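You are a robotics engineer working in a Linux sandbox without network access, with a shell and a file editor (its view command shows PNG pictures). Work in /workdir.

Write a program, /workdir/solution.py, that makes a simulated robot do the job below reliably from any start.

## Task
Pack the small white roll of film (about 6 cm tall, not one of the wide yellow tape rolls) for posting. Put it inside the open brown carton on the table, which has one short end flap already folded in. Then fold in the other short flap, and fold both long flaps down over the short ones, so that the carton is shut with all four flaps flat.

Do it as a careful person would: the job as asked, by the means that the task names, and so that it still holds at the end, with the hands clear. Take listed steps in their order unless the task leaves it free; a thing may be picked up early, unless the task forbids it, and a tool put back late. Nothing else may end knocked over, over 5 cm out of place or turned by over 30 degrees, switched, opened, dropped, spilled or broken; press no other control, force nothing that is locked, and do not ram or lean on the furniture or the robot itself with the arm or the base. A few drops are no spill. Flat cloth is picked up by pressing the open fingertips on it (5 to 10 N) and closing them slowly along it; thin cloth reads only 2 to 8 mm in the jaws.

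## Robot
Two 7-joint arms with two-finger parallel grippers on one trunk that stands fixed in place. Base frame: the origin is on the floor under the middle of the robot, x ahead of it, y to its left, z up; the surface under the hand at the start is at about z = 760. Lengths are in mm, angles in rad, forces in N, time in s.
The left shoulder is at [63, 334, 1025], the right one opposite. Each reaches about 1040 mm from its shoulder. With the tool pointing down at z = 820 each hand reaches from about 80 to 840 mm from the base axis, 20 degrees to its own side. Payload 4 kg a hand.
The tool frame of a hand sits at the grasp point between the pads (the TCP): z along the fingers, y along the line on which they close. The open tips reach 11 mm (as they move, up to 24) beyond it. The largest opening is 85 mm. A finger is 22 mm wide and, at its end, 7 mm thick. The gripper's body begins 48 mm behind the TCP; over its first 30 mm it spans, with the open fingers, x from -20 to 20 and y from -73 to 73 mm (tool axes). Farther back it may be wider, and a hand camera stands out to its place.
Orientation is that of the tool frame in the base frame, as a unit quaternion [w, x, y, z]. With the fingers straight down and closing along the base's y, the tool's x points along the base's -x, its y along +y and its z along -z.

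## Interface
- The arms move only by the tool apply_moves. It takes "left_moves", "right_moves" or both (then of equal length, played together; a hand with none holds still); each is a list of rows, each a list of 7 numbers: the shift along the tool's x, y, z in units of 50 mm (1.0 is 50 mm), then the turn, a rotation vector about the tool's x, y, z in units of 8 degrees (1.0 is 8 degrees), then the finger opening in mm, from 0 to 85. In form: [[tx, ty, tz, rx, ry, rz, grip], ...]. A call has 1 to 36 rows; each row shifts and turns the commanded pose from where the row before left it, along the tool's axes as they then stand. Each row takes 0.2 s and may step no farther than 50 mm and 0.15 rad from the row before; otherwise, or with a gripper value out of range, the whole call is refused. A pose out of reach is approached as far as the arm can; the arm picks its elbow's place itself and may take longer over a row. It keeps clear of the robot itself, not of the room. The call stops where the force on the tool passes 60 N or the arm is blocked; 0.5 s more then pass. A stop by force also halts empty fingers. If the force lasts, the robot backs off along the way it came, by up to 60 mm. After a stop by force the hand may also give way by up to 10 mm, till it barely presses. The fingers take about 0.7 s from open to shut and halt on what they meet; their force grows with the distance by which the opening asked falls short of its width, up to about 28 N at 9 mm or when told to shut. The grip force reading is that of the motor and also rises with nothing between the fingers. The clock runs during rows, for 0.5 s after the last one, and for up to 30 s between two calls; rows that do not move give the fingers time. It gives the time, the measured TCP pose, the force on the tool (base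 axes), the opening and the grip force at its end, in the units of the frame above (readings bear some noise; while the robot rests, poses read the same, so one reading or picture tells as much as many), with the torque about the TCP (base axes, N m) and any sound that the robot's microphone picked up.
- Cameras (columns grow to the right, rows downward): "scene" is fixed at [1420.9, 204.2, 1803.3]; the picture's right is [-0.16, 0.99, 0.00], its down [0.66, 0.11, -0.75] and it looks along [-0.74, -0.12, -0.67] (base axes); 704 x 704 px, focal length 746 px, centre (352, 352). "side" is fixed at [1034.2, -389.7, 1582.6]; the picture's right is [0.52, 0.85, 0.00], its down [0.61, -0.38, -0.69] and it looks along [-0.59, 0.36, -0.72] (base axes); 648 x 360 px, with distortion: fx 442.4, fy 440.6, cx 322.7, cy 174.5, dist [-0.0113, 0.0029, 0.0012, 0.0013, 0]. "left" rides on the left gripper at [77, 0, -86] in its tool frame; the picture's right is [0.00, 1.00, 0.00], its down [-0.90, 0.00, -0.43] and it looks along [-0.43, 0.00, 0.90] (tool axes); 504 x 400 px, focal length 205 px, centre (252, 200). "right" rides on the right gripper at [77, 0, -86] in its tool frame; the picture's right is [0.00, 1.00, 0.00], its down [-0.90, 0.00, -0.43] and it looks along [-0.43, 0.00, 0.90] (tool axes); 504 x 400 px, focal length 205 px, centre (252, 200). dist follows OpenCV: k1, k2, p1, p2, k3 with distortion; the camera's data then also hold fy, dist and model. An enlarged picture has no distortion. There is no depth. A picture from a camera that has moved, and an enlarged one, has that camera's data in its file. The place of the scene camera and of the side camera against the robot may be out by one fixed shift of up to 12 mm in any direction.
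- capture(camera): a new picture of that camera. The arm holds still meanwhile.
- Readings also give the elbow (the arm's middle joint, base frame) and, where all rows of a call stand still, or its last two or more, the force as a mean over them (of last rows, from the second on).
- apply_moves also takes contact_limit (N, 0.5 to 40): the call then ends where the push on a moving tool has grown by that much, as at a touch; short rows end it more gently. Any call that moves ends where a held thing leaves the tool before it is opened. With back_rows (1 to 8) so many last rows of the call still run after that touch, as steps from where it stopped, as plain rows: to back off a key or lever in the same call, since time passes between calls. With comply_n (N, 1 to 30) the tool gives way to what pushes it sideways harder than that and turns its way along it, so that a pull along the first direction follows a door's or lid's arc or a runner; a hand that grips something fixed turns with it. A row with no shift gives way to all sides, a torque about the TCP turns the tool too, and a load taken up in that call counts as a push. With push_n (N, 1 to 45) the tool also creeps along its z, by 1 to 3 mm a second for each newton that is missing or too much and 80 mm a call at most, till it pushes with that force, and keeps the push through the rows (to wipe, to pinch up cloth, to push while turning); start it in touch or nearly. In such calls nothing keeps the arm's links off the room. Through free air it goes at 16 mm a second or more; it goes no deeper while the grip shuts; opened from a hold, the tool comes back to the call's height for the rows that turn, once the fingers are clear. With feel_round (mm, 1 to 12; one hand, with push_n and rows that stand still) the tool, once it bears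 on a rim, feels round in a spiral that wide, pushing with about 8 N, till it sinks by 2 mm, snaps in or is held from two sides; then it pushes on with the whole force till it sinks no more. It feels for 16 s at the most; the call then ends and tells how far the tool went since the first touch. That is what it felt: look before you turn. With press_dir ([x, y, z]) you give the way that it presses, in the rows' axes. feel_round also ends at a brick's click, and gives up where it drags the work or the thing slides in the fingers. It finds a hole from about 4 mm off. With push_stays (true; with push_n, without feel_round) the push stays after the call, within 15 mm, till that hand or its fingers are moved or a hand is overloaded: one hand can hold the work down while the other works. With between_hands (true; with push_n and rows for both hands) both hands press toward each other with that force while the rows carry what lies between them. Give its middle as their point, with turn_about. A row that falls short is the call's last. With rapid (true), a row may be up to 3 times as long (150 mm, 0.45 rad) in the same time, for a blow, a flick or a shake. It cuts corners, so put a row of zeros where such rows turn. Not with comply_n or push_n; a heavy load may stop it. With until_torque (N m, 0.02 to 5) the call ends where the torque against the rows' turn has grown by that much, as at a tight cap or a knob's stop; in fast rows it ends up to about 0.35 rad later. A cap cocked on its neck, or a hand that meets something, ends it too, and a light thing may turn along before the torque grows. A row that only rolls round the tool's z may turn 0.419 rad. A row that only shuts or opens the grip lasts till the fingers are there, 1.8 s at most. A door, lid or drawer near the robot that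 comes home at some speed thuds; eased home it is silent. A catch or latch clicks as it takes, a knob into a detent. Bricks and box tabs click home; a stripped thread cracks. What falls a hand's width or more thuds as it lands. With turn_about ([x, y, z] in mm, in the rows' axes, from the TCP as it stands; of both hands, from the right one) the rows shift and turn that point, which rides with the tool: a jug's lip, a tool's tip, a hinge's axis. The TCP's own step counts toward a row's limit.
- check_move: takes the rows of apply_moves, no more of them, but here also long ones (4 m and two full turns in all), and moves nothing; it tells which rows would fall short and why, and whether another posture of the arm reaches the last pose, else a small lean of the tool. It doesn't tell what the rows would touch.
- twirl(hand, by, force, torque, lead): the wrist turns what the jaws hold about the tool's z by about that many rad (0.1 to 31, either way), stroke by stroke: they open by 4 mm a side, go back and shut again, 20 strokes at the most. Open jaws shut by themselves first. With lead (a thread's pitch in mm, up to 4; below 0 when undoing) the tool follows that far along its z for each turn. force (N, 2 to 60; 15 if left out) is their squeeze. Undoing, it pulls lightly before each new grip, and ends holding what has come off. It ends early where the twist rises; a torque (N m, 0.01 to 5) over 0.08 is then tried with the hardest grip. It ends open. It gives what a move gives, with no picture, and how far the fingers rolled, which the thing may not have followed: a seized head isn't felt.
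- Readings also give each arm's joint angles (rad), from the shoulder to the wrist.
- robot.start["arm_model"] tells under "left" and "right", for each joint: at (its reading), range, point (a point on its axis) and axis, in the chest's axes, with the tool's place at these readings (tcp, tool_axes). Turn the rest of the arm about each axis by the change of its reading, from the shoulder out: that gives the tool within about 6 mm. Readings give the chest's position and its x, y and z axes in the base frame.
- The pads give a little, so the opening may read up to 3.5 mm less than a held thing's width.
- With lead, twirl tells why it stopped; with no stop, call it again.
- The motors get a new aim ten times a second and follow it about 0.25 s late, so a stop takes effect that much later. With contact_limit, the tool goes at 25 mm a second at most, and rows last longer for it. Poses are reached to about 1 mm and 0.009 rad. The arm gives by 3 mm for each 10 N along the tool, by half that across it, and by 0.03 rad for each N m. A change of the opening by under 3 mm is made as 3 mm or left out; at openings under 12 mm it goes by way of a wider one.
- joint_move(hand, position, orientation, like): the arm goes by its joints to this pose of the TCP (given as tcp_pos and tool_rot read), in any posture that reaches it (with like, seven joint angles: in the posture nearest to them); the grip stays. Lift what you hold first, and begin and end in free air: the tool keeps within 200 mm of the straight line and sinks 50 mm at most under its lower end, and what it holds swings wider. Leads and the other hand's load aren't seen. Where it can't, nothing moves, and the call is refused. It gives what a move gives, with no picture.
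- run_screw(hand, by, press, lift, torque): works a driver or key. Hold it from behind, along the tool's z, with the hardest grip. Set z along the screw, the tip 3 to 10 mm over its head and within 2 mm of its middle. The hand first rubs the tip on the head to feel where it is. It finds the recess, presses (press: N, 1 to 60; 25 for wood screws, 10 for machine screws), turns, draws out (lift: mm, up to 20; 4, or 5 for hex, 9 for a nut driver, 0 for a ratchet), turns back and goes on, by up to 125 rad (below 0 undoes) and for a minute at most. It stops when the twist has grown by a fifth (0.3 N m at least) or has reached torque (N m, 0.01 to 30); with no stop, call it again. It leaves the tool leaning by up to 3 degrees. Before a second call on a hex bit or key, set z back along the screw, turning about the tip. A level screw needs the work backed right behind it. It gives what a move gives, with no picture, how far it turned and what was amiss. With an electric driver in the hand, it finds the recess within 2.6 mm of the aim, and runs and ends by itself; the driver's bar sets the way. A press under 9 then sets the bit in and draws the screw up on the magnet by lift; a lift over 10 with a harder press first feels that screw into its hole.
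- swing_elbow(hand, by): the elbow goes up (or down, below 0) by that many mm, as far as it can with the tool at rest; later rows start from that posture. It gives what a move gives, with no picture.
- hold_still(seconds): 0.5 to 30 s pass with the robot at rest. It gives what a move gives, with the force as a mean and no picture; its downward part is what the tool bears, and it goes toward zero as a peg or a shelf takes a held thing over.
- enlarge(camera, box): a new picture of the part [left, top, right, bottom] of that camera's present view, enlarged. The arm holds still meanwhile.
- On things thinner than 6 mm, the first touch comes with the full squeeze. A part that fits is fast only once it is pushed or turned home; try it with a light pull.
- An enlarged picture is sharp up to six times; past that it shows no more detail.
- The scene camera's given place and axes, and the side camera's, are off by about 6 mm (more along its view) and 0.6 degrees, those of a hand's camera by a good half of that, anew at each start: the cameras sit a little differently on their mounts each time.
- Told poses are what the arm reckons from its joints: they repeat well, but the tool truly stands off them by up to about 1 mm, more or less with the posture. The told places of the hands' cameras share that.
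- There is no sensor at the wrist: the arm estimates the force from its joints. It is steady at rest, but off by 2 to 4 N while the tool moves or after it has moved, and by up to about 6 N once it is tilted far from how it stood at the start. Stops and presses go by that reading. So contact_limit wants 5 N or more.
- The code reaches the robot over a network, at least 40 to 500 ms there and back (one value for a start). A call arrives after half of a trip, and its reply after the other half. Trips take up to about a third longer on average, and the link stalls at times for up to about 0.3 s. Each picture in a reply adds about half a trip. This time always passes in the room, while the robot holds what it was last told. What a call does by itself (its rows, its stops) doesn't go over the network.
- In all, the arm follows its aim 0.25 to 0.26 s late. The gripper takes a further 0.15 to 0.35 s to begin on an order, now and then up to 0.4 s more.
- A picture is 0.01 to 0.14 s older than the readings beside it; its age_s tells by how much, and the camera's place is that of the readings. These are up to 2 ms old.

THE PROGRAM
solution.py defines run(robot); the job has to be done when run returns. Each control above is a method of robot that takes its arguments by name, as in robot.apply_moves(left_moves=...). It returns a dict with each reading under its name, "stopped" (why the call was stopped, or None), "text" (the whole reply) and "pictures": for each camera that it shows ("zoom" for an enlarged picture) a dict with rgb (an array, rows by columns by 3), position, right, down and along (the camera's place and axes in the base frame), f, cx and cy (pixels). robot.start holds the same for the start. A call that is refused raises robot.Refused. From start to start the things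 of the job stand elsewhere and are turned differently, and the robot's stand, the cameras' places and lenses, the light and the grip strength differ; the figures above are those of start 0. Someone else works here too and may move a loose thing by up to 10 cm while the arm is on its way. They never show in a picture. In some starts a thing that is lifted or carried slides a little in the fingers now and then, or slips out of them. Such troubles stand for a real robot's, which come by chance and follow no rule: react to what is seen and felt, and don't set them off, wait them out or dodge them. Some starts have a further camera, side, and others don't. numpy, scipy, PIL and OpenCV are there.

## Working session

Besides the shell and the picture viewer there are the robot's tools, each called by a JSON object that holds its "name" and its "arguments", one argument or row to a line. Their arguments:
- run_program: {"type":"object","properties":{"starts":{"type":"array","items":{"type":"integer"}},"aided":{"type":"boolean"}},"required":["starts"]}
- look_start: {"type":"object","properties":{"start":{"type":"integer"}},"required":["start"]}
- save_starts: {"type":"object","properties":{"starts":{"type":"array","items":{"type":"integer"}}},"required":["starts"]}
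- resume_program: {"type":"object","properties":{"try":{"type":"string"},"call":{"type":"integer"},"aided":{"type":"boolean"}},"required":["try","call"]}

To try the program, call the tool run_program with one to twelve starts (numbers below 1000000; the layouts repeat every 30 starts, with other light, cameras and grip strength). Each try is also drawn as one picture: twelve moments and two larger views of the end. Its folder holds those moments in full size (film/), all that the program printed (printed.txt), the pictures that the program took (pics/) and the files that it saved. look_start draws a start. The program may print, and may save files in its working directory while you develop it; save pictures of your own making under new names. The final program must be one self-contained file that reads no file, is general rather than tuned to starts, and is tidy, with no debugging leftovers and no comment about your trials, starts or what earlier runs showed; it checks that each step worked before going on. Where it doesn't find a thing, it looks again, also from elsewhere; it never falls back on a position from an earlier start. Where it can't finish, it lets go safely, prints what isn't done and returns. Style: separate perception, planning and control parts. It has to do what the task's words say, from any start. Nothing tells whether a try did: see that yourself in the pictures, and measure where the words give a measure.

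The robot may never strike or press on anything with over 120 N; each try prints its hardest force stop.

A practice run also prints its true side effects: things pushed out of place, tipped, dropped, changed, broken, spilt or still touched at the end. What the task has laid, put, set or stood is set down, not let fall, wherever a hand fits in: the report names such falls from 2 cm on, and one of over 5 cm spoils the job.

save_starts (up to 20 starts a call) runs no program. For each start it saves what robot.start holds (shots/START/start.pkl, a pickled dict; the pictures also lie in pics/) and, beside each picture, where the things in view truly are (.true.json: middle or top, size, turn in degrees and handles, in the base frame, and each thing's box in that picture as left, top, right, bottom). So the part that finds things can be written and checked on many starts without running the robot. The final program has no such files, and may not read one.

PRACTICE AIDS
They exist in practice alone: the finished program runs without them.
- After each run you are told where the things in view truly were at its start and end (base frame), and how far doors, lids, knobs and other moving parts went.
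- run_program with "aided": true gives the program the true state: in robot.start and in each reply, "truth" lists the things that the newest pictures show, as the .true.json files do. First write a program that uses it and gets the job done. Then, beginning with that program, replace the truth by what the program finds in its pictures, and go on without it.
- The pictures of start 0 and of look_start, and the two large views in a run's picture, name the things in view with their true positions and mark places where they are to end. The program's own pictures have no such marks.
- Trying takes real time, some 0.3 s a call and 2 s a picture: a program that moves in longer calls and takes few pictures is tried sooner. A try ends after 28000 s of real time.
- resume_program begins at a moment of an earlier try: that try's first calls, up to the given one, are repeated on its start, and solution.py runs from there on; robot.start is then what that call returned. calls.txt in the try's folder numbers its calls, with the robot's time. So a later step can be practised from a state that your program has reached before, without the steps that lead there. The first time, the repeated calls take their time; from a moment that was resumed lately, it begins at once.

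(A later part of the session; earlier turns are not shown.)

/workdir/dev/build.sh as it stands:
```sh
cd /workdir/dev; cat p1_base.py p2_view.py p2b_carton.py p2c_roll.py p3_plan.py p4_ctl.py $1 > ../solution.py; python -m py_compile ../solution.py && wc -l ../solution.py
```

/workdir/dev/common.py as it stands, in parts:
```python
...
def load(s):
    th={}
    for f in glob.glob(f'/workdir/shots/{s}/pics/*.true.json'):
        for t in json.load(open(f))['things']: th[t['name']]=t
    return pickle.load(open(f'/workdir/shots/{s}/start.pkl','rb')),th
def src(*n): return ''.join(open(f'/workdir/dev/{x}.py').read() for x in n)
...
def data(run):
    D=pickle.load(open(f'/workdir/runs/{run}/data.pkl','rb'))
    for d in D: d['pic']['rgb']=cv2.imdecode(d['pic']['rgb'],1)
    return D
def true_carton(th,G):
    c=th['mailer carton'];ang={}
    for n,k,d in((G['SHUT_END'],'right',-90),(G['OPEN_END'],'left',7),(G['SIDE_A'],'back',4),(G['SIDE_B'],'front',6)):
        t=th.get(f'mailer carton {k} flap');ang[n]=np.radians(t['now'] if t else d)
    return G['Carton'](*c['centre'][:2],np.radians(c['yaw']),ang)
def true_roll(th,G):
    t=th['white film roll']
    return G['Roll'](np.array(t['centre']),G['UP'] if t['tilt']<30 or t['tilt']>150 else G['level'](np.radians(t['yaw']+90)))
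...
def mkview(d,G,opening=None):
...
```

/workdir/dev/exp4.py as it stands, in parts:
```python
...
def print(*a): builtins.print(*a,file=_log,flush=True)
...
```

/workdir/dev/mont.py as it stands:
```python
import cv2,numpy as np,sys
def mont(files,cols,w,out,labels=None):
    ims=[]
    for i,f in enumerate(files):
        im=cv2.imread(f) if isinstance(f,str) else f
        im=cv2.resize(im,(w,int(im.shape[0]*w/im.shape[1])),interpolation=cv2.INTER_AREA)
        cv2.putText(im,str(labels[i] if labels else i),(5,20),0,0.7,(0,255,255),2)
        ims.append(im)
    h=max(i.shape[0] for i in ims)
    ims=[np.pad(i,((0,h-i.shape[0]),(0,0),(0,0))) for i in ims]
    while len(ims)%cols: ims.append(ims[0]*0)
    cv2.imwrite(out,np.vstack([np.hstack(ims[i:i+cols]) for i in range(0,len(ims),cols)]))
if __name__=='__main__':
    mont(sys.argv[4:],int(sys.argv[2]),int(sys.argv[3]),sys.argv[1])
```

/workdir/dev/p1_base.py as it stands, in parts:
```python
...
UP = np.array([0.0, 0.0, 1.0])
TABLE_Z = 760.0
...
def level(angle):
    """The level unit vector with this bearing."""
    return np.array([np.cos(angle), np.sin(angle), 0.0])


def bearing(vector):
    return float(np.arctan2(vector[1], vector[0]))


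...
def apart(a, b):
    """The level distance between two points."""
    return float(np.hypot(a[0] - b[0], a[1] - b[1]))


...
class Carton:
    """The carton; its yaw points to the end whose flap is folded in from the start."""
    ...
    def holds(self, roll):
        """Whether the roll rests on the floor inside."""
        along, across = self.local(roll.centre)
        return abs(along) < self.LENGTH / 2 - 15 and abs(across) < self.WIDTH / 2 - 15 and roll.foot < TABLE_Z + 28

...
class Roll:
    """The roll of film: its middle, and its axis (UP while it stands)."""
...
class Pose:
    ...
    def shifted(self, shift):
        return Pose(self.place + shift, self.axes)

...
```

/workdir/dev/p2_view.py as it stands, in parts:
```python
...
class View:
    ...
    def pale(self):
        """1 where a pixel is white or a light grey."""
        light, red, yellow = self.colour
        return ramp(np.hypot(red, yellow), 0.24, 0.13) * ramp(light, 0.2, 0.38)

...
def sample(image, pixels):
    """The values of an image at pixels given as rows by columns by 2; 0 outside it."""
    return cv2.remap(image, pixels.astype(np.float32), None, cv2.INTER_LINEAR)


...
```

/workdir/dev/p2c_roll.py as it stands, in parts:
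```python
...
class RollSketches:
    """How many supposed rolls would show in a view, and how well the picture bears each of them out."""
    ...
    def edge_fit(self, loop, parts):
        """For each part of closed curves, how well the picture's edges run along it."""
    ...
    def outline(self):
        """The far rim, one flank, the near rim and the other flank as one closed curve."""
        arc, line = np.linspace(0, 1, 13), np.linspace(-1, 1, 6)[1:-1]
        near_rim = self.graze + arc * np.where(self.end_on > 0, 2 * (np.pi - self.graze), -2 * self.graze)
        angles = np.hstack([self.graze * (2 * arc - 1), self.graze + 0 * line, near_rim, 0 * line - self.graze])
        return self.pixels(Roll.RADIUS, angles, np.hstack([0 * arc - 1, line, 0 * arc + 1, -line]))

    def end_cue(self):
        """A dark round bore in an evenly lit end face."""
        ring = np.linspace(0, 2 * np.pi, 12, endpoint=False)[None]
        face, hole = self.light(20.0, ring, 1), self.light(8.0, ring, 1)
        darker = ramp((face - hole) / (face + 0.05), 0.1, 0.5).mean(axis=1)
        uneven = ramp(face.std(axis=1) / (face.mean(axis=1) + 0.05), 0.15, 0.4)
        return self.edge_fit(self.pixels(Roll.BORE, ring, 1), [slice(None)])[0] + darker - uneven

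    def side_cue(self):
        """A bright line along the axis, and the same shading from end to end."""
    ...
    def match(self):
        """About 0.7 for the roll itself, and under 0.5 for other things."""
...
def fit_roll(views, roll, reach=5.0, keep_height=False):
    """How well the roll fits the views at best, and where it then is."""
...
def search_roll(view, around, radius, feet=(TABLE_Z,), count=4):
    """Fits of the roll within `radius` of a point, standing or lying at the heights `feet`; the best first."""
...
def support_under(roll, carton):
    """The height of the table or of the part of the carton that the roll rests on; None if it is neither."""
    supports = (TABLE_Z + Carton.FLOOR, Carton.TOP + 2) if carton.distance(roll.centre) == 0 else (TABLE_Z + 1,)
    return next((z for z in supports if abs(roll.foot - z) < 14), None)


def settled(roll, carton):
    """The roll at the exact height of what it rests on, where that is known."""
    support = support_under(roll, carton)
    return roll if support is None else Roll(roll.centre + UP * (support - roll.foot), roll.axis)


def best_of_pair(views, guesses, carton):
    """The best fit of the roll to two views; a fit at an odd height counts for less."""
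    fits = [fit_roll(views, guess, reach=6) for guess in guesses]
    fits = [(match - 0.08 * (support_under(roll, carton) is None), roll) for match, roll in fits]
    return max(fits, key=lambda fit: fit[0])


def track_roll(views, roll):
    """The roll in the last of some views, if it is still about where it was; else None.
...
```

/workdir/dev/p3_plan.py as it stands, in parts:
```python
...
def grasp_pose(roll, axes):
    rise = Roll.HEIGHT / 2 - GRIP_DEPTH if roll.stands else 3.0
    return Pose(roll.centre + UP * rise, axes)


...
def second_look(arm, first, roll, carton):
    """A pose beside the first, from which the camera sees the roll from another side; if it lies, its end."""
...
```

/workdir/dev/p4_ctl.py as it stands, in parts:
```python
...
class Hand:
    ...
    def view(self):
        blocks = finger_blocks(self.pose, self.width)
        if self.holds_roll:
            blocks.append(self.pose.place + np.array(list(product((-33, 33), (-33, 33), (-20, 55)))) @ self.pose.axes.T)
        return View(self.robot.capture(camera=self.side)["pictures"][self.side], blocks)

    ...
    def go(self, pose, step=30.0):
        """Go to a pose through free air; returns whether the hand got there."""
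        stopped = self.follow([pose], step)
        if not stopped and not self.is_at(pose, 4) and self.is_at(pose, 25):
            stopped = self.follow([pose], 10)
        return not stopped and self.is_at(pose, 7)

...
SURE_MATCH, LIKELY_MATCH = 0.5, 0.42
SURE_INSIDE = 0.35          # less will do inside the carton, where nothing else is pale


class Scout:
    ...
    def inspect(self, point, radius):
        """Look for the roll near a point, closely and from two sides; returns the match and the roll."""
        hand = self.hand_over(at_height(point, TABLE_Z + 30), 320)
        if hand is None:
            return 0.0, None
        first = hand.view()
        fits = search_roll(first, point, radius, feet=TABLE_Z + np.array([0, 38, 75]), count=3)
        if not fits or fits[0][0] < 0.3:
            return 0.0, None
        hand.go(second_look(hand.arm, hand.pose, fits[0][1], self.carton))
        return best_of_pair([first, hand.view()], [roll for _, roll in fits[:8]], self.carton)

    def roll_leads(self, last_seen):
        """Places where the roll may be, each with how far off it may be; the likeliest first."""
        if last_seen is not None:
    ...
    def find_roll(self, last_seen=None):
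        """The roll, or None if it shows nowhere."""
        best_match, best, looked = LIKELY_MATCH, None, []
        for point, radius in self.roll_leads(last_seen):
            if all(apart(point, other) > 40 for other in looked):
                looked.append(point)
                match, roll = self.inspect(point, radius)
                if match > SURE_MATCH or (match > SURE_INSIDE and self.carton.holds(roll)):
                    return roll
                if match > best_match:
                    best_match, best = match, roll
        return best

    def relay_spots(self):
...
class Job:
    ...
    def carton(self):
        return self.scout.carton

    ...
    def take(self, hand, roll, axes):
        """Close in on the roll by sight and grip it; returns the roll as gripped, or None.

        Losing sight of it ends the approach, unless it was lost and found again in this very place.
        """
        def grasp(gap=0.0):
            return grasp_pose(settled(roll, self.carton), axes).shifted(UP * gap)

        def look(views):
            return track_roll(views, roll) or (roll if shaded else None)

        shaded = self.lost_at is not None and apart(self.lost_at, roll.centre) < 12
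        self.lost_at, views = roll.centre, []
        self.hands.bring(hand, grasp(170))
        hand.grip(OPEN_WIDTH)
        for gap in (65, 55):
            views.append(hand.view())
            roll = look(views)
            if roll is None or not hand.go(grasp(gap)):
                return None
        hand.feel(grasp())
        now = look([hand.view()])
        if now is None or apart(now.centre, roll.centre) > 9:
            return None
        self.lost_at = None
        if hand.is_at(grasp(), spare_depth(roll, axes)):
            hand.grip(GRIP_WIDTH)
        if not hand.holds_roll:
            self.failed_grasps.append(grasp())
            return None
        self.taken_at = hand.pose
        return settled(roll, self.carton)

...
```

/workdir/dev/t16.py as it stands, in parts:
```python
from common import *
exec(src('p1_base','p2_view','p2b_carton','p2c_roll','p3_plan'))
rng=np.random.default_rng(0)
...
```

View /workdir/dev/a.png

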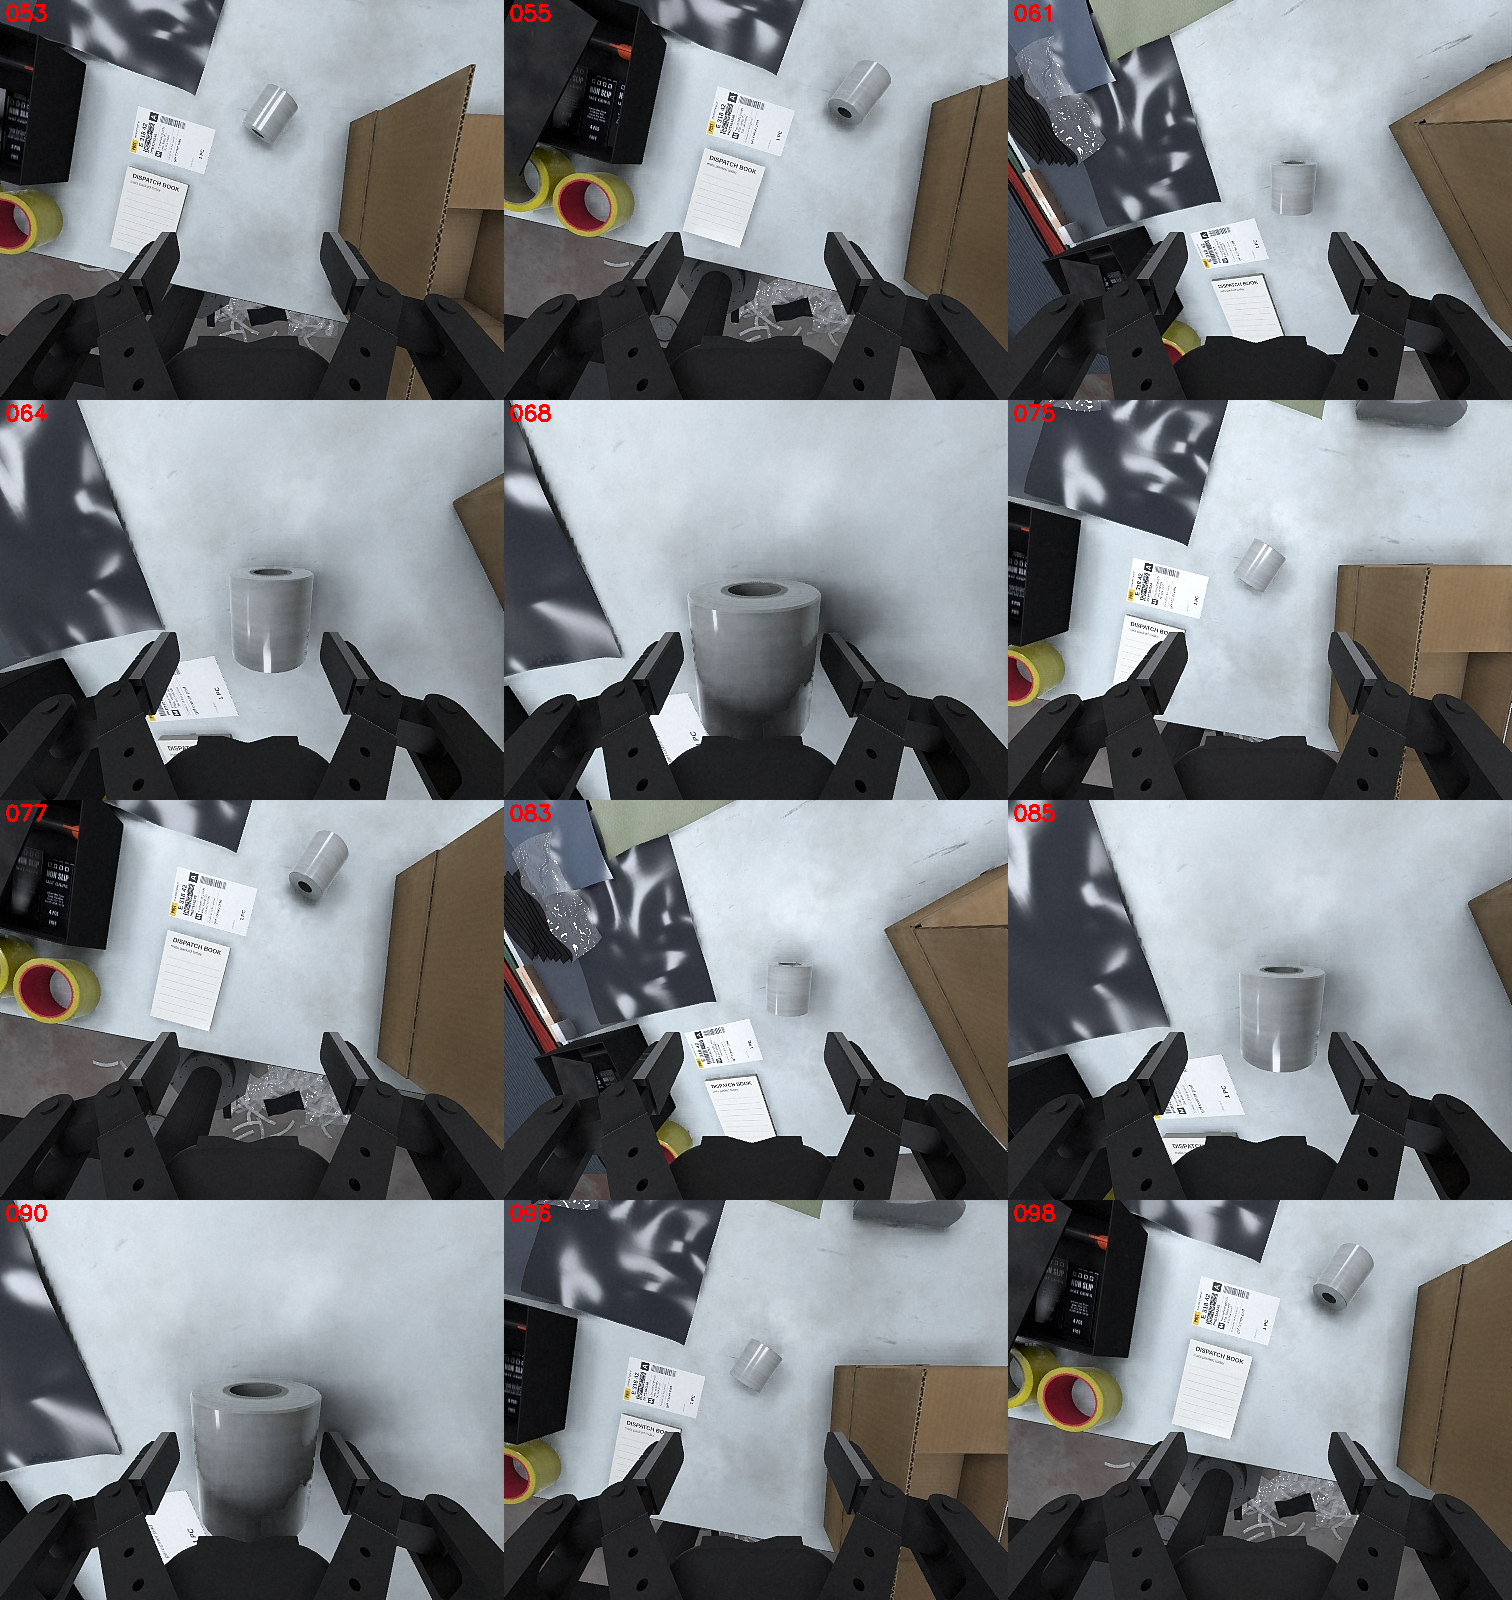

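```bash
cd /workdir/dev && cat > t17.py <<'EOF'
from common import *
G={};exec(src('p1_base','p2_view','p2b_carton','p2c_roll','p3_plan'),G);globals().update({k:v for k,v in G.items() if not k.startswith('__')})
np.set_printoptions(precision=2,suppress=True,linewidth=200)
def pv(run,n,cam='right',w=85):
    b=f'/workdir/runs/{run}/pics/{n}_{cam}'
    p=json.load(open(b+'.json'));p['rgb']=cv2.imread(b+'.png')[...,::-1].copy()
    return mkview(dict(pic=p,cam=cam,width=w,tag=''),G)
def f(r): return None if r is None else f"{r.centre.round(1)}{'S' if r.stands else 'L%d'%(np.degrees(bearing(r.axis))%180)}"
def parts(v,r,slack=1.2):
    s=RollSketches(v,r.centre[None],r.axis[None],slack);o=s.outline()
    whole,*p=s.edge_fit(o,[slice(None),slice(0,13),slice(13,17),slice(17,30),slice(30,34)])
    inner=0.8*o[:,::2]+0.2*o.mean(axis=1,keepdims=True);free=sample(v.free,inner);pale=(sample(v.pale,inner)*free).sum(axis=1)/np.maximum(free.sum(axis=1),8)
    return f"m {s.match()[0]:.2f} whole {whole[0]:.2f} parts {np.array(p).ravel()} end {s.end_cue()[0]:.2f} side {s.side_cue()[0]:.2f} endon {s.end_on[0,0]:.2f} pale {pale[0]:.2f}"
if __name__=='__main__':
    R='018_start114';C=Carton(677,-464,np.radians(11));T=Roll(np.array([775,-183,789.]),level(np.radians(-22)))
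    V={n:pv(R,n) for n in['053','055','061','064','068','075','077','083','085','090','096','098']}
    for n,v in V.items():
        m,r=fit_roll([v],T,reach=3);print(n,f(r),parts(v,r))
    for a,b,pt in(('053','055',[700,-170,0]),('075','077',[775,-183,0]),('096','098',[775,-183,0])):
        fits=search_roll(V[a],np.array(pt,float),160,feet=TABLE_Z+np.array([0,38,75]),count=3)
        print(a,[(round(m,2),f(r)) for m,r in fits[:8]])
        m,r=best_of_pair([V[a],V[b]],[r for _,r in fits[:8]],C);print('  pair',m,f(r))
        nx={'053':['061','064','068'],'075':['083','085','090']}.get(a)
        if nx:
            r1=track_roll([V[nx[0]]],r);r2=track_roll([V[nx[0]],V[nx[1]]],r1);print('  track',f(r1),f(r2),fit_roll([V[nx[2]]],r2)[0],f(fit_roll([V[nx[2]]],r2)[1]))
EOF
python t17.py
```

```text
053 [ 777.4 -181.5  777.2]L159 m 0.65 whole 0.57 parts [0.62 0.64 0.32 0.8 ] end -0.01 side 1.00 endon 0.14 pale 1.00
055 [ 775.5 -181.3  783.4]L157 m 0.68 whole 0.56 parts [0.76 0.51 0.28 0.68] end 1.66 side 1.00 endon 0.38 pale 0.88
061 [ 769.4 -176.8  772. ]L159 m 0.64 whole 0.51 parts [0.43 0.61 0.44 0.62] end 0.11 side 0.99 endon 0.14 pale 1.00
064 [ 772.5 -178.7  781.5]L158 m 0.49 whole 0.48 parts [0.68 0.37 0.33 0.52] end -0.31 side 0.31 endon 0.18 pale 1.00
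068 [ 778.8 -179.3  785.3]L150 m 0.19 whole 0.35 parts [0.19 0.35 0.36 0.53] end 0.57 side -0.68 endon 0.22 pale 0.62
075 [ 774.7 -180.9  780.3]L157 m 0.58 whole 0.54 parts [0.44 0.57 0.48 0.76] end 0.12 side 0.44 endon -0.09 pale 1.00
077 [ 776.3 -181.7  780.6]L158 m 0.71 whole 0.54 parts [0.62 0.66 0.44 0.44] end 1.77 side 1.00 endon 0.38 pale 0.88
083 [ 772.7 -179.4  779.6]L157 m 0.44 whole 0.42 parts [0.6  0.28 0.26 0.56] end 0.38 side 0.34 endon 0.12 pale 1.00
085 [ 772.5 -178.8  781.2]L158 m 0.48 whole 0.47 parts [0.66 0.39 0.29 0.56] end -0.26 side 0.33 endon 0.17 pale 1.00
090 [ 779.  -182.9  786. ]L158 m 0.19 whole 0.41 parts [0.21 0.47 0.47 0.57] end -0.10 side -0.95 endon 0.19 pale 0.63
096 [ 775.2 -180.3  783.4]L158 m 0.55 whole 0.52 parts [0.48 0.77 0.42 0.47] end -0.22 side 0.35 endon -0.09 pale 1.00
098 [ 776.  -181.6  782.6]L156 m 0.66 whole 0.51 parts [0.74 0.28 0.29 0.66] end 1.71 side 1.00 endon 0.38 pale 0.88
053 [(0.54, '[ 773.9 -180.5  788.7]L157'), (0.51, '[629.8 -53.6 826.7]L85'), (0.48, '[632.9 -75.2 863.7]L86'), (0.45, '[ 761.  -175.3  826.7]L159'), (0.41, '[ 757.9 -171.9  863.7]L158'), (0.4, '[ 753.1 -193.5  826.7]L156'), (0.39, '[695.4 -66.  788.7]L87'), (0.38, '[622.6 -53.2 788.7]L85')]
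  pair 0.6386304207953437 [ 775.3 -181.4  783.3]L157
  track [ 768.6 -176.4  767.9]L158 [ 767.5 -174.6  774.3]L158 0.24247415745109302 [ 773.5 -167.9  770.9]L164
075 [(0.48, '[ 774.9 -180.8  788.7]L158'), (0.36, '[ 762.8 -186.1  826.7]L136'), (0.36, '[710.8 -76.5 788.7]L177'), (0.35, '[712.8 -96.2 826.7]L177'), (0.34, '[ 763.1 -189.6  863.7]L138'), (0.33, '[696.3 -29.1 788.7]L174'), (0.31, '[703.4 -73.6 826.7]L78'), (0.26, '[713.4 -90.8 863.7]L93')]
  pair 0.6189195255904587 [ 774.9 -180.8  783.4]L158
  track [ 768.3 -176.3  769.2]L158 [ 768.3 -175.6  775.7]L158 0.38558039622045737 [ 772.9 -164.7  761.7]L159
096 [(0.51, '[ 774.7 -180.1  788.7]L159'), (0.39, '[ 785.9 -155.7  788.7]L155'), (0.37, '[ 763.1 -189.1  863.7]L139'), (0.37, '[ 780.2 -168.9  863.7]L158'), (0.35, '[711.4 -76.1 788.7]L177'), (0.34, '[706.2 -74.2 826.7]L84'), (0.34, '[ 763.1 -186.   826.7]L137'), (0.27, '[721.7 -90.2 863.7]L88')]
  pair 0.5883685596421746 [ 775.  -180.8  784.4]L157
```

```bash
cd /workdir/dev && cat > t18.py <<'EOF'
from t17 import *
R='018_start114';C=Carton(677,-464,np.radians(11));T=Roll(np.array([775,-183,789.]),level(np.radians(-22)))
V={n:pv(R,n) for n in['096','098','134','136']}
rng=np.random.default_rng(0)
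for a,b in(('096','098'),('134','136')):
  for k in range(6):
    pt=np.array([774.9,-180.8,783])+(rng.uniform(-4,4,3) if k else 0)
    fits=search_roll(V[a],pt,160,feet=TABLE_Z+np.array([0,38,75]),count=3)
    m,r=best_of_pair([V[a],V[b]],[r for _,r in fits[:8]],C);print(a,[(round(m,2),f(r)) for m,r in fits[:3]],'  pair',round(m,2),f(r))
for n,c in(('102','scene'),('103','side')):
    v=pv(R,n,c);print(c,[(round(m,2),f(r)) for m,r in search_roll(v,np.array([450.,0,0]),750)[:5]]);m,r=fit_roll([v],T);print(f(r),parts(v,r))
for n in ['124','131','141']:
    v=pv(R,n,'right' if n<'140' else 'left');m,r=fit_roll([v],T,keep_height=True);print(n,v.place,f(r),parts(v,r))
EOF
python t18.py
```

```text
096 [(0.39, '[ 785.8 -155.6  788.7]L155'), (0.36, '[692.  -67.8 788.7]L88'), (0.35, '[706.2 -74.3 826.7]L84')]   pair 0.59 [ 775.4 -180.6  784.7]L157
096 [(0.37, '[ 763.2 -188.9  863.7]L139'), (0.37, '[ 763.1 -192.5  788.7]L130'), (0.35, '[ 765.5 -188.4  826.7]L139')]   pair 0.27 [696.3 -22.3 789.5]L175
096 [(0.39, '[ 785.9 -155.6  788.7]L155'), (0.39, '[716.2 -80.  826.7]L88'), (0.38, '[ 783.1 -172.8  826.7]L158')]   pair 0.26 [ 763.2 -194.   786.6]L133
096 [(0.45, '[ 769.5 -183.6  826.7]L159'), (0.37, '[ 763.4 -192.6  788.7]L131'), (0.36, '[713.3 -92.1 826.7]L176')]   pair 0.59 [ 775.  -180.6  784.5]L157
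096 [(0.44, '[ 766.3 -198.9  788.7]L154'), (0.39, '[ 785.9 -155.6  788.7]L155'), (0.38, '[ 774.3 -187.6  863.7]L160')]   pair 0.59 [ 775.  -180.6  784.6]L157
096 [(0.44, '[ 766.3 -198.9  788.7]L155'), (0.39, '[ 786.  -155.6  788.7]L155'), (0.38, '[717.3 -74.4 826.7]L89')]   pair 0.59 [ 775.  -180.6  784.6]L157
134 [(0.73, '[ 773.1 -179.3  788.7]L158'), (0.4, '[ 758.4 -163.5  826.7]L155'), (0.36, '[ 733.  -153.2  863.7]L133')]   pair 0.66 [ 774.6 -181.2  785. ]L158
134 [(0.73, '[ 773.1 -179.3  788.7]L158'), (0.46, '[ 760.3 -156.5  826.7]L161'), (0.41, '[673.2 -31.3 863.7]L83')]   pair 0.66 [ 774.5 -181.2  784.4]L159
134 [(0.73, '[ 773.1 -179.3  788.7]L158'), (0.41, '[673.  -31.5 863.7]L82'), (0.41, '[ 758.3 -163.5  826.7]L155')]   pair 0.66 [ 774.6 -181.2  784.4]L159
134 [(0.73, '[ 772.9 -179.   788.7]L158'), (0.46, '[ 760.6 -156.8  826.7]L161'), (0.36, '[615.7 -32.1 826.7]L86')]   pair 0.66 [ 774.3 -181.1  784.9]L158
134 [(0.73, '[ 772.9 -179.2  788.7]L158'), (0.46, '[ 760.2 -156.8  826.7]L161'), (0.36, '[693.  -60.1 788.7]L177')]   pair 0.66 [ 774.4 -180.8  784.9]L159
134 [(0.73, '[ 772.9 -179.   788.7]L158'), (0.46, '[ 760.5 -156.8  826.7]L161'), (0.36, '[615.8 -32.2 826.7]L86')]   pair 0.66 [ 774.5 -181.1  784.9]L158
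scene [(0.45, '[948.9 302.6 788.7]L176'), (0.35, '[708.1 -28.5 788.7]L176'), (0.34, '[ 297.8 -110.6  788.7]L22'), (0.33, '[701.6 -64.6 788.7]L88'), (0.32, '[356.  -88.9 791. ]S')]
[ 766.2 -186.8  790.9]L157 m 0.33 whole 0.35 parts [0.29 0.59 0.28 0.29] end 0.07 side -0.13 endon 0.14 pale 1.00
side [(0.52, '[ 777.6 -190.   788.7]L158'), (0.38, '[ 339.3 -391.5  791. ]S'), (0.35, '[ 285.6 -232.6  788.7]L87'), (0.34, '[ 504.6 -721.9  788.7]L87'), (0.33, '[239.5 545.1 788.7]L47')]
[ 775.5 -188.   782.7]L158 m 0.52 whole 0.47 parts [0.63 0.25 0.31 0.68] end 0.89 side 0.94 endon 0.31 pale 0.99
124 [ 478.8    0.3 1189.6] [ 770.9 -179.4  789. ]L158 m 0.72 whole 0.54 parts [0.71 0.26 0.47 0.6 ] end 1.67 side 1.00 endon 0.58 pale 1.00
131 [ 682.2  -45.  1190. ] [ 773.5 -180.8  789. ]L159 m 0.47 whole 0.36 parts [0.54 0.12 0.11 0.66] end 1.48 side 1.00 endon 0.23 pale 0.95
141 [ 480.4  299.5 1190.2] [ 775. -183.  789.]L158 m 0.00 whole 0.02 parts [0.   0.   0.06 0.  ] end 0.00 side -1.00 endon 0.61 pale 0.00
```

```bash
cd /workdir/dev && python - <<'EOF'
from common import *
s,th=load(3);print(th['white film roll'])
EOF
cat > t19.py <<'EOF'
from t17 import *
from multiprocessing import Pool
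runs=sorted(os.path.basename(os.path.dirname(f)) for f in glob.glob('/workdir/runs/01[0-6]*/data.pkl') if os.path.getsize(f)>1000)
def work(run):
    out=[]
    for i,d in enumerate(data(run)):
        if d['cam'] in('left','right') and d['tag'] in('take','inspect') and 'white film roll' in d['fresh'] and d['width']>80:
            t=d['truth']['white film roll']
            if 20<t['tilt']<70 or 110<t['tilt']<160: continue
            out.append(dict(run=run,i=i,d={**d,'pic':{**d['pic'],'rgb':cv2.imencode('.png',d['pic']['rgb'])[1]},'truth':{k:v for k,v in d['truth'].items() if 'carton' in k or 'film' in k}}))
    return out
if __name__=='__main__':
    print(os.cpu_count())
    with Pool(4) as p: S=sum(p.map(work,runs),[])
    pickle.dump(S,open('rollviews.pkl','wb'));print(len(runs),len(S))
EOF
python t19.py
```

```text
{'name': 'white film roll', 'centre': [778.0, 415.0, 792.0], 'size': [58.0, 57.0, 62.0], 'yaw': -90.0, 'tilt': 0, 'foot_top_z': [761.0, 823.0], 'box': [222, 250, 249, 287]}
2multiprocessing.pool.RemoteTraceback: 
"""
Traceback (most recent call last):
  File "/workdir/dev/t19.py", line 7, in work
    if d['cam'] in('left','right') and d['tag'] in('take','inspect') and 'white film roll' in d['fresh'] and d['width']>80:
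                                                                                                             ^^^^^^^^^^^^^
TypeError: '>' not supported between instances of 'NoneType' and 'int'
"""

The above exception was the direct cause of the following exception:

Traceback (most recent call last):
  File "/workdir/dev/t19.py", line 14, in <module>
    with Pool(4) as p: S=sum(p.map(work,runs),[])
                             ~~~~~^^^^^^^^^^^
TypeError: '>' not supported between instances of 'NoneType' and 'int'
```

```bash
cd /workdir/dev && sed -i "s/and d\['width'\]>80/and (d['width'] or 85)>80/" t19.py && python t19.py && cat > t20.py <<'EOF'
from t17 import *
from multiprocessing import Pool
S=pickle.load(open('rollviews.pkl','rb'))
def mk(s):
    d=s['d'];d={**d,'pic':{**d['pic'],'rgb':cv2.imdecode(d['pic']['rgb'],1)},'width':d['width'] or 85}
    return mkview(d,G),true_roll(d['truth'],G)
def work(k):
    s=S[k];v,T=mk(s);m,r=fit_roll([v],T,reach=4)
    mk_,rk=fit_roll([v],T,reach=4,keep_height=True)
    d0=np.linalg.norm(T.centre-v.place)
    return k,T.stands,d0,np.linalg.norm(r.centre-v.place)/d0,m,r.centre[2]-T.centre[2],apart(r.centre,T.centre),mk_,apart(rk.centre,T.centre),s['d']['tag']=='take'
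if __name__=='__main__':
    with Pool(2) as p: A=np.array(p.map(work,range(len(S))),float)
    np.save('A20.npy',A)
    for st in(1,0):
        for lo,hi in((0,135),(135,220),(220,300),(300,450)):
            a=A[(A[:,1]==st)&(A[:,2]>=lo)&(A[:,2]<hi)]
            if len(a): print('stands' if st else 'lies',lo,hi,len(a),'ratio',np.percentile(a[:,3],[10,50,90]),'m',np.percentile(a[:,4],[2,10,50]),'dz',np.percentile(a[:,5],[2,50,98]),'dxy',np.percentile(a[:,6],[50,98]),'| keep m',np.percentile(a[:,7],[2,10,50]),'dxy',np.percentile(a[:,8],[50,98]))
EOF
python t20.py
```

```text
2
58 1213
stands 0 135 144 ratio [0.96 1.01 1.06] m [0.6  0.67 0.76] dz [-12.09  -1.63   7.3 ] dxy [2.81 6.88] | keep m [0.39 0.46 0.62] dxy [3.59 8.88]
stands 135 220 149 ratio [0.97 1.01 1.05] m [0.66 0.72 0.78] dz [-13.87  -1.62   7.16] dxy [2.77 7.93] | keep m [0.52 0.6  0.73] dxy [2.93 7.  ]
stands 220 300 143 ratio [0.98 1.01 1.03] m [0.63 0.66 0.72] dz [-14.93  -2.06   7.98] dxy [3.07 7.63] | keep m [0.55 0.63 0.7 ] dxy [2.83 6.24]
stands 300 450 397 ratio [0.99 1.01 1.03] m [0.57 0.69 0.76] dz [-16.21  -2.14   8.94] dxy [3.15 7.03] | keep m [0.53 0.65 0.74] dxy [3.01 9.05]
lies 0 135 26 ratio [0.93 1.   1.05] m [0.11 0.12 0.45] dz [-8.37 -1.56 11.44] dxy [ 4.12 12.95] | keep m [0.09 0.1  0.33] dxy [3.34 9.71]
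lies 135 220 54 ratio [1.01 1.02 1.03] m [0.44 0.48 0.74] dz [-7.83 -4.21  4.76] dxy [1.18 5.81] | keep m [0.37 0.39 0.49] dxy [1.3  7.04]
lies 220 300 40 ratio [1.   1.01 1.04] m [0.49 0.51 0.7 ] dz [-13.31  -3.45   4.94] dxy [1.33 4.95] | keep m [0.45 0.46 0.65] dxy [1.41 7.93]
lies 300 450 138 ratio [0.99 1.01 1.03] m [0.29 0.52 0.59] dz [-13.98  -3.86   7.71] dxy [ 2.99 10.17] | keep m [0.25 0.51 0.57] dxy [3.23 9.18]
```

```bash
cd /workdir/dev && cat > t21.py <<'EOF'
from t17 import *
from t20 import S,mk
from multiprocessing import Pool
P=[]
for k in range(len(S)-1):
    a,b=S[k],S[k+1]
    if a['run']==b['run'] and b['i']==a['i']+1 and a['d']['tag']==b['d']['tag']=='inspect' and b['d']['n']==a['d']['n']+2:
        if np.linalg.norm(np.subtract(a['d']['truth']['white film roll']['centre'],b['d']['truth']['white film roll']['centre']))<2: P.append(k)
FEET=TABLE_Z+np.array([0,38,75])
def work(k):
    if k<0:
        a,b={-1:('053','055'),-2:('075','077'),-3:('096','098')}[-1-(-k%3)]
        v1,v2=pv('018_start114',a),pv('018_start114',b);T=Roll(np.array([775,-183,789.]),level(np.radians(-22)));C=Carton(677,-464,np.radians(11));run='114'
    else:
        (v1,T),(v2,_)=mk(S[k]),mk(S[k+1]);C=true_carton(S[k]['d']['truth'],G);run=S[k]['run']
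    pt=T.centre+np.random.default_rng(abs(k)).uniform(-30,30,3)
    t=time.process_time();f1=search_roll(v1,pt,160,FEET,3);t=time.process_time()-t;f2=search_roll(v2,pt,160,FEET,3)
    out=[]
    for fits in(f1[:8],f1[:8]+f2[:8]):
        m,r=best_of_pair([v1,v2],[r for _,r in fits],C) if fits else (0,T)
        out+=[m,apart(r.centre,T.centre),r.centre[2]-T.centre[2],r.stands==T.stands]
    return run,T.stands,C.holds(T),t,out
if __name__=='__main__':
    ly=[k for k in P if not mk(S[k])[1].stands];st=[k for k in P if k not in ly][::4]
    print(len(P),len(ly),len(st))
    with Pool(2) as p: R=p.map(work,list(range(-12,0))+ly+st,chunksize=2)
    for run,s,ins,t,o in R:
        if min(o[0],o[4])<0.53 or max(o[1],o[5])>10 or abs(o[6])>9: print(run,'S' if s else 'L','in' if ins else '',np.array(o))
    A=np.array([o for *_,o in R]);print('time',np.mean([r[3] for r in R]),'dz',np.percentile(A[:,6],[0,2,50,98,100]))
EOF
time python t21.py
```

```text
319 123 49
114 L  [ 0.26 15.97 -1.9   1.    0.58  2.23 -4.11  1.  ]
114 L  [ 0.26 16.15 -2.21  1.    0.59  2.11 -4.98  1.  ]
114 L  [  0.33 145.09  -6.6    1.     0.62   2.15  -5.6    1.  ]
013_start91 L  [ 0.47  1.98 -0.6   1.    0.47  1.25 -2.69  1.  ]
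013_start91 L  [  0.     0.     0.     1.     0.14 153.02  -2.05   1.  ]
013_start91 L  [ 0.49  1.73 -2.7   1.    0.49  1.73 -2.7   1.  ]
013_start91 L  [  0.24 140.93  -8.25   1.     0.28   2.31  -0.59   1.  ]
013_start94 L in [ 0.52  9.46 -2.56  1.    0.52 10.11 -1.6   1.  ]
013_start94 L in [0. 0. 0. 1. 0. 0. 0. 1.]
013_start94 L in [0. 0. 0. 1. 0. 0. 0. 1.]
013_start94 L in [0. 0. 0. 1. 0. 0. 0. 1.]
013_start94 L in [0. 0. 0. 1. 0. 0. 0. 1.]
013_start94 L in [0. 0. 0. 1. 0. 0. 0. 1.]
013_start94 L in [0. 0. 0. 1. 0. 0. 0. 1.]
013_start94 L in [0. 0. 0. 1. 0. 0. 0. 1.]
013_start94 L in [0. 0. 0. 1. 0. 0. 0. 1.]
013_start94 L in [0. 0. 0. 1. 0. 0. 0. 1.]
013_start94 L in [0. 0. 0. 1. 0. 0. 0. 1.]
013_start94 L in [0. 0. 0. 1. 0. 0. 0. 1.]
013_start94 L in [0. 0. 0. 1. 0. 0. 0. 1.]
013_start94 L in [0. 0. 0. 1. 0. 0. 0. 1.]
013_start94 L in [0. 0. 0. 1. 0. 0. 0. 1.]
013_start94 L in [0. 0. 0. 1. 0. 0. 0. 1.]
013_start94 L in [0. 0. 0. 1. 0. 0. 0. 1.]
013_start94 L in [0. 0. 0. 1. 0. 0. 0. 1.]
013_start94 L in [0. 0. 0. 1. 0. 0. 0. 1.]
013_start94 L in [0. 0. 0. 1. 0. 0. 0. 1.]
013_start94 L in [ 0.    0.    0.    1.    0.25  5.3  -0.99  1.  ]
013_start94 L in [0. 0. 0. 1. 0. 0. 0. 1.]
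013_start94 L in [0. 0. 0. 1. 0. 0. 0. 1.]
013_start94 L in [0. 0. 0. 1. 0. 0. 0. 1.]
013_start94 L in [0. 0. 0. 1. 0. 0. 0. 1.]
013_start94 L in [0. 0. 0. 1. 0. 0. 0. 1.]
013_start94 L in [0. 0. 0. 1. 0. 0. 0. 1.]
013_start94 L in [0. 0. 0. 1. 0. 0. 0. 1.]
013_start94 L in [0. 0. 0. 1. 0. 0. 0. 1.]
013_start94 L in [ 0.52  8.68 -0.4   1.    0.52  9.45 -1.07  1.  ]
013_start94 L in [0. 0. 0. 1. 0. 0. 0. 1.]
013_start94 L in [0. 0. 0. 1. 0. 0. 0. 1.]
013_start94 L in [0. 0. 0. 1. 0. 0. 0. 1.]
013_start94 L in [0. 0. 0. 1. 0. 0. 0. 1.]
013_start94 L in [ 0.    0.    0.    1.    0.24  1.21 -6.3   1.  ]
013_start94 L in [0. 0. 0. 1. 0. 0. 0. 1.]
013_start94 L in [0. 0. 0. 1. 0. 0. 0. 1.]
013_start94 L in [0. 0. 0. 1. 0. 0. 0. 1.]
013_start94 L in [0. 0. 0. 1. 0. 0. 0. 1.]
013_start94 L in [0. 0. 0. 1. 0. 0. 0. 1.]
013_start94 L in [0. 0. 0. 1. 0. 0. 0. 1.]
013_start94 L in [0. 0. 0. 1. 0. 0. 0. 1.]
013_start94 L in [0. 0. 0. 1. 0. 0. 0. 1.]
013_start94 L in [0. 0. 0. 1. 0. 0. 0. 1.]
013_start94 L in [  0.01 218.87  32.89   1.     0.01 218.87  32.89   1.  ]
013_start94 L in [0. 0. 0. 1. 0. 0. 0. 1.]
013_start94 L in [0. 0. 0. 1. 0. 0. 0. 1.]
014_start66 L  [ 0.69  1.91 -9.21  1.    0.69  1.69 -9.23  1.  ]
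014_start74 L  [  0.32 125.62   3.54   1.     0.32 125.62   3.54   1.  ]
014_start74 L  [0.52 3.73 3.41 1.   0.53 1.11 0.93 1.  ]
014_start77 L  [0. 0. 0. 1. 0. 0. 0. 1.]
014_start77 L  [0. 0. 0. 1. 0. 0. 0. 1.]
014_start77 L  [0. 0. 0. 1. 0. 0. 0. 1.]
014_start77 L  [0. 0. 0. 1. 0. 0. 0. 1.]
014_start77 L  [  0.09 176.91  -0.3    1.     0.09 176.91  -0.3    1.  ]
014_start77 L  [0. 0. 0. 1. 0. 0. 0. 1.]
014_start77 L  [  0.17 173.2  -16.23   1.     0.57   2.59  -1.06   1.  ]
014_start77 L  [0. 0. 0. 1. 0. 0. 0. 1.]
014_start77 L  [0. 0. 0. 1. 0. 0. 0. 1.]
014_start77 L  [0. 0. 0. 1. 0. 0. 0. 1.]
014_start77 L  [  0.03 152.95  39.26   1.     0.03 152.95  39.26   1.  ]
015_start79 S  [  0.76   3.52 -10.37   1.     0.76   3.61  -9.6    1.  ]
016_start43 S  [  0.62   3.   -15.01   1.     0.62   3.48 -15.72   1.  ]
time 0.888923877440217 dz [-15.72  -7.23  -0.66   6.2   39.26]
real	3m46.059s
user	7m16.028s
sys	0m5.894s
```

```bash
cd /workdir/dev && python - <<'EOF'
def sub(fn, a, b):
    s=open(fn).read(); assert s.count(a)==1,(fn,a,s.count(a)); open(fn,'w').write(s.replace(a,b))
sub('p2c_roll.py',
'''    """The roll at the exact height of what it rests on, where that is known."""
    support = support_under(roll, carton)
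    return roll if support is None else Roll(roll.centre + UP * (support - roll.foot), roll.axis)
''',
'''    """The roll at the exact height of what it rests on, where that is known; never lower than the table."""
    foot = support_under(roll, carton) or max(roll.foot, TABLE_Z + 1)
    return Roll(roll.centre + UP * (foot - roll.foot), roll.axis)
''')
sub('p4_ctl.py',
'''        first = hand.view()
        fits = search_roll(first, point, radius, feet=TABLE_Z + np.array([0, 38, 75]), count=3)
        if not fits or fits[0][0] < 0.3:
            return 0.0, None
        hand.go(second_look(hand.arm, hand.pose, fits[0][1], self.carton))
        return best_of_pair([first, hand.view()], [roll for _, roll in fits[:8]], self.carton)
''',
'''        first = hand.view()
        fits = search_roll(first, point, radius, SEARCH_FEET, count=3)[:8]
        if not fits or fits[0][0] < 0.3:
            return 0.0, None
        hand.go(second_look(hand.arm, hand.pose, fits[0][1], self.carton))
        second = hand.view()
        fits += search_roll(second, point, radius, SEARCH_FEET, count=3)[:8]
        return best_of_pair([first, second], [roll for _, roll in fits], self.carton)
''')
sub('p4_ctl.py',
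'''SURE_INSIDE = 0.35          # less will do inside the carton, where nothing else is pale
''',
'''SURE_INSIDE = 0.35          # less will do inside the carton, where nothing else is pale
SEARCH_FEET = (TABLE_Z, TABLE_Z + 38, TABLE_Z + 75)     # the roll may rest on the table or on other things
''')
sub('p4_ctl.py',
'''        best_match, best, looked = LIKELY_MATCH, None, []
        for point, radius in self.roll_leads(last_seen):
            if all(apart(point, other) > 40 for other in looked):
                looked.append(point)
                match, roll = self.inspect(point, radius)
                if match > SURE_MATCH or (match > SURE_INSIDE and self.carton.holds(roll)):
                    return roll
                if match > best_match:
                    best_match, best = match, roll
        return best
''',
'''        best_match, best = LIKELY_MATCH, None
        for point, radius in self.roll_leads(last_seen):
            match, roll = self.inspect(point, radius)
            if match > SURE_MATCH or (match > SURE_INSIDE and self.carton.holds(roll)):
                return roll
            if match > best_match:
                best_match, best = match, roll
        return best
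''')
sub('p4_ctl.py',
'''        Losing sight of it ends the approach, unless it was lost and found again in this very place.
        """
        def grasp(gap=0.0):
            return grasp_pose(settled(roll, self.carton), axes).shifted(UP * gap)

        def look(views):
            return track_roll(views, roll) or (roll if shaded else None)

''',
'''        Losing sight of it ends the approach, unless it was lost and found again in this very place.
        Between the fingers only a standing roll can be made out, since a lying one mirrors the dark hand.
        """
        def grasp(gap=0.0):
            return grasp_pose(settled(roll, self.carton), axes).shifted(UP * gap)

''')
sub('p4_ctl.py',
'''            roll = look(views)
''',
'''            roll = track_roll(views, roll) or (roll if shaded else None)
''')
sub('p4_ctl.py',
'''        now = look([hand.view()])
        if now is None or apart(now.centre, roll.centre) > 9:
            return None
''',
'''        if roll.stands and not shaded:
            now = track_roll([hand.view()], roll)
            if now is None or apart(now.centre, roll.centre) > 9:
                return None
''')
EOF
sh build.sh spy.py; cat inject.py scen.py
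```

```text
1355 ../solution.py
# dev only: let the roll go at a chosen moment
_carry=Job.carry
_inj={'done':0}
def carry(self,hand,poses):
    side,frac,tilt=SCEN(self)
    if not _inj['done'] and hand.side==side and len(poses)==2:
        _inj['done']=1
        if not _carry(self,hand,poses[:1]): return False
        a,b=poses
        p=Pose(a.place+(b.place-a.place)*frac,b.axes if frac>0.7 else a.axes)
        hand.go(p)
        if tilt:
            q=Pose(p.place+UP*(25 if frac>0.5 else 0),turn(level(hand.arm.towards(p.place)-np.pi/2),tilt)@p.axes);hand.go(q)
        hand.grip(85);hand.grip(GRIP_WIDTH)
        if tilt: hand.go(p)
        print('INJECT',side,round(frac,2),tilt,p.place.round());log('INJECT',side,frac,tilt,p.place.round())
        return False
    return _carry(self,hand,poses)
Job.carry=carry
def SCEN(job):
    k=int(job.robot.start['pictures']['scene']['rgb'].sum())
    return 'left',(0.2,0.2,0.3,0.4,0.3,0.5)[k%6],(0,0.7)[k//6%2]
```

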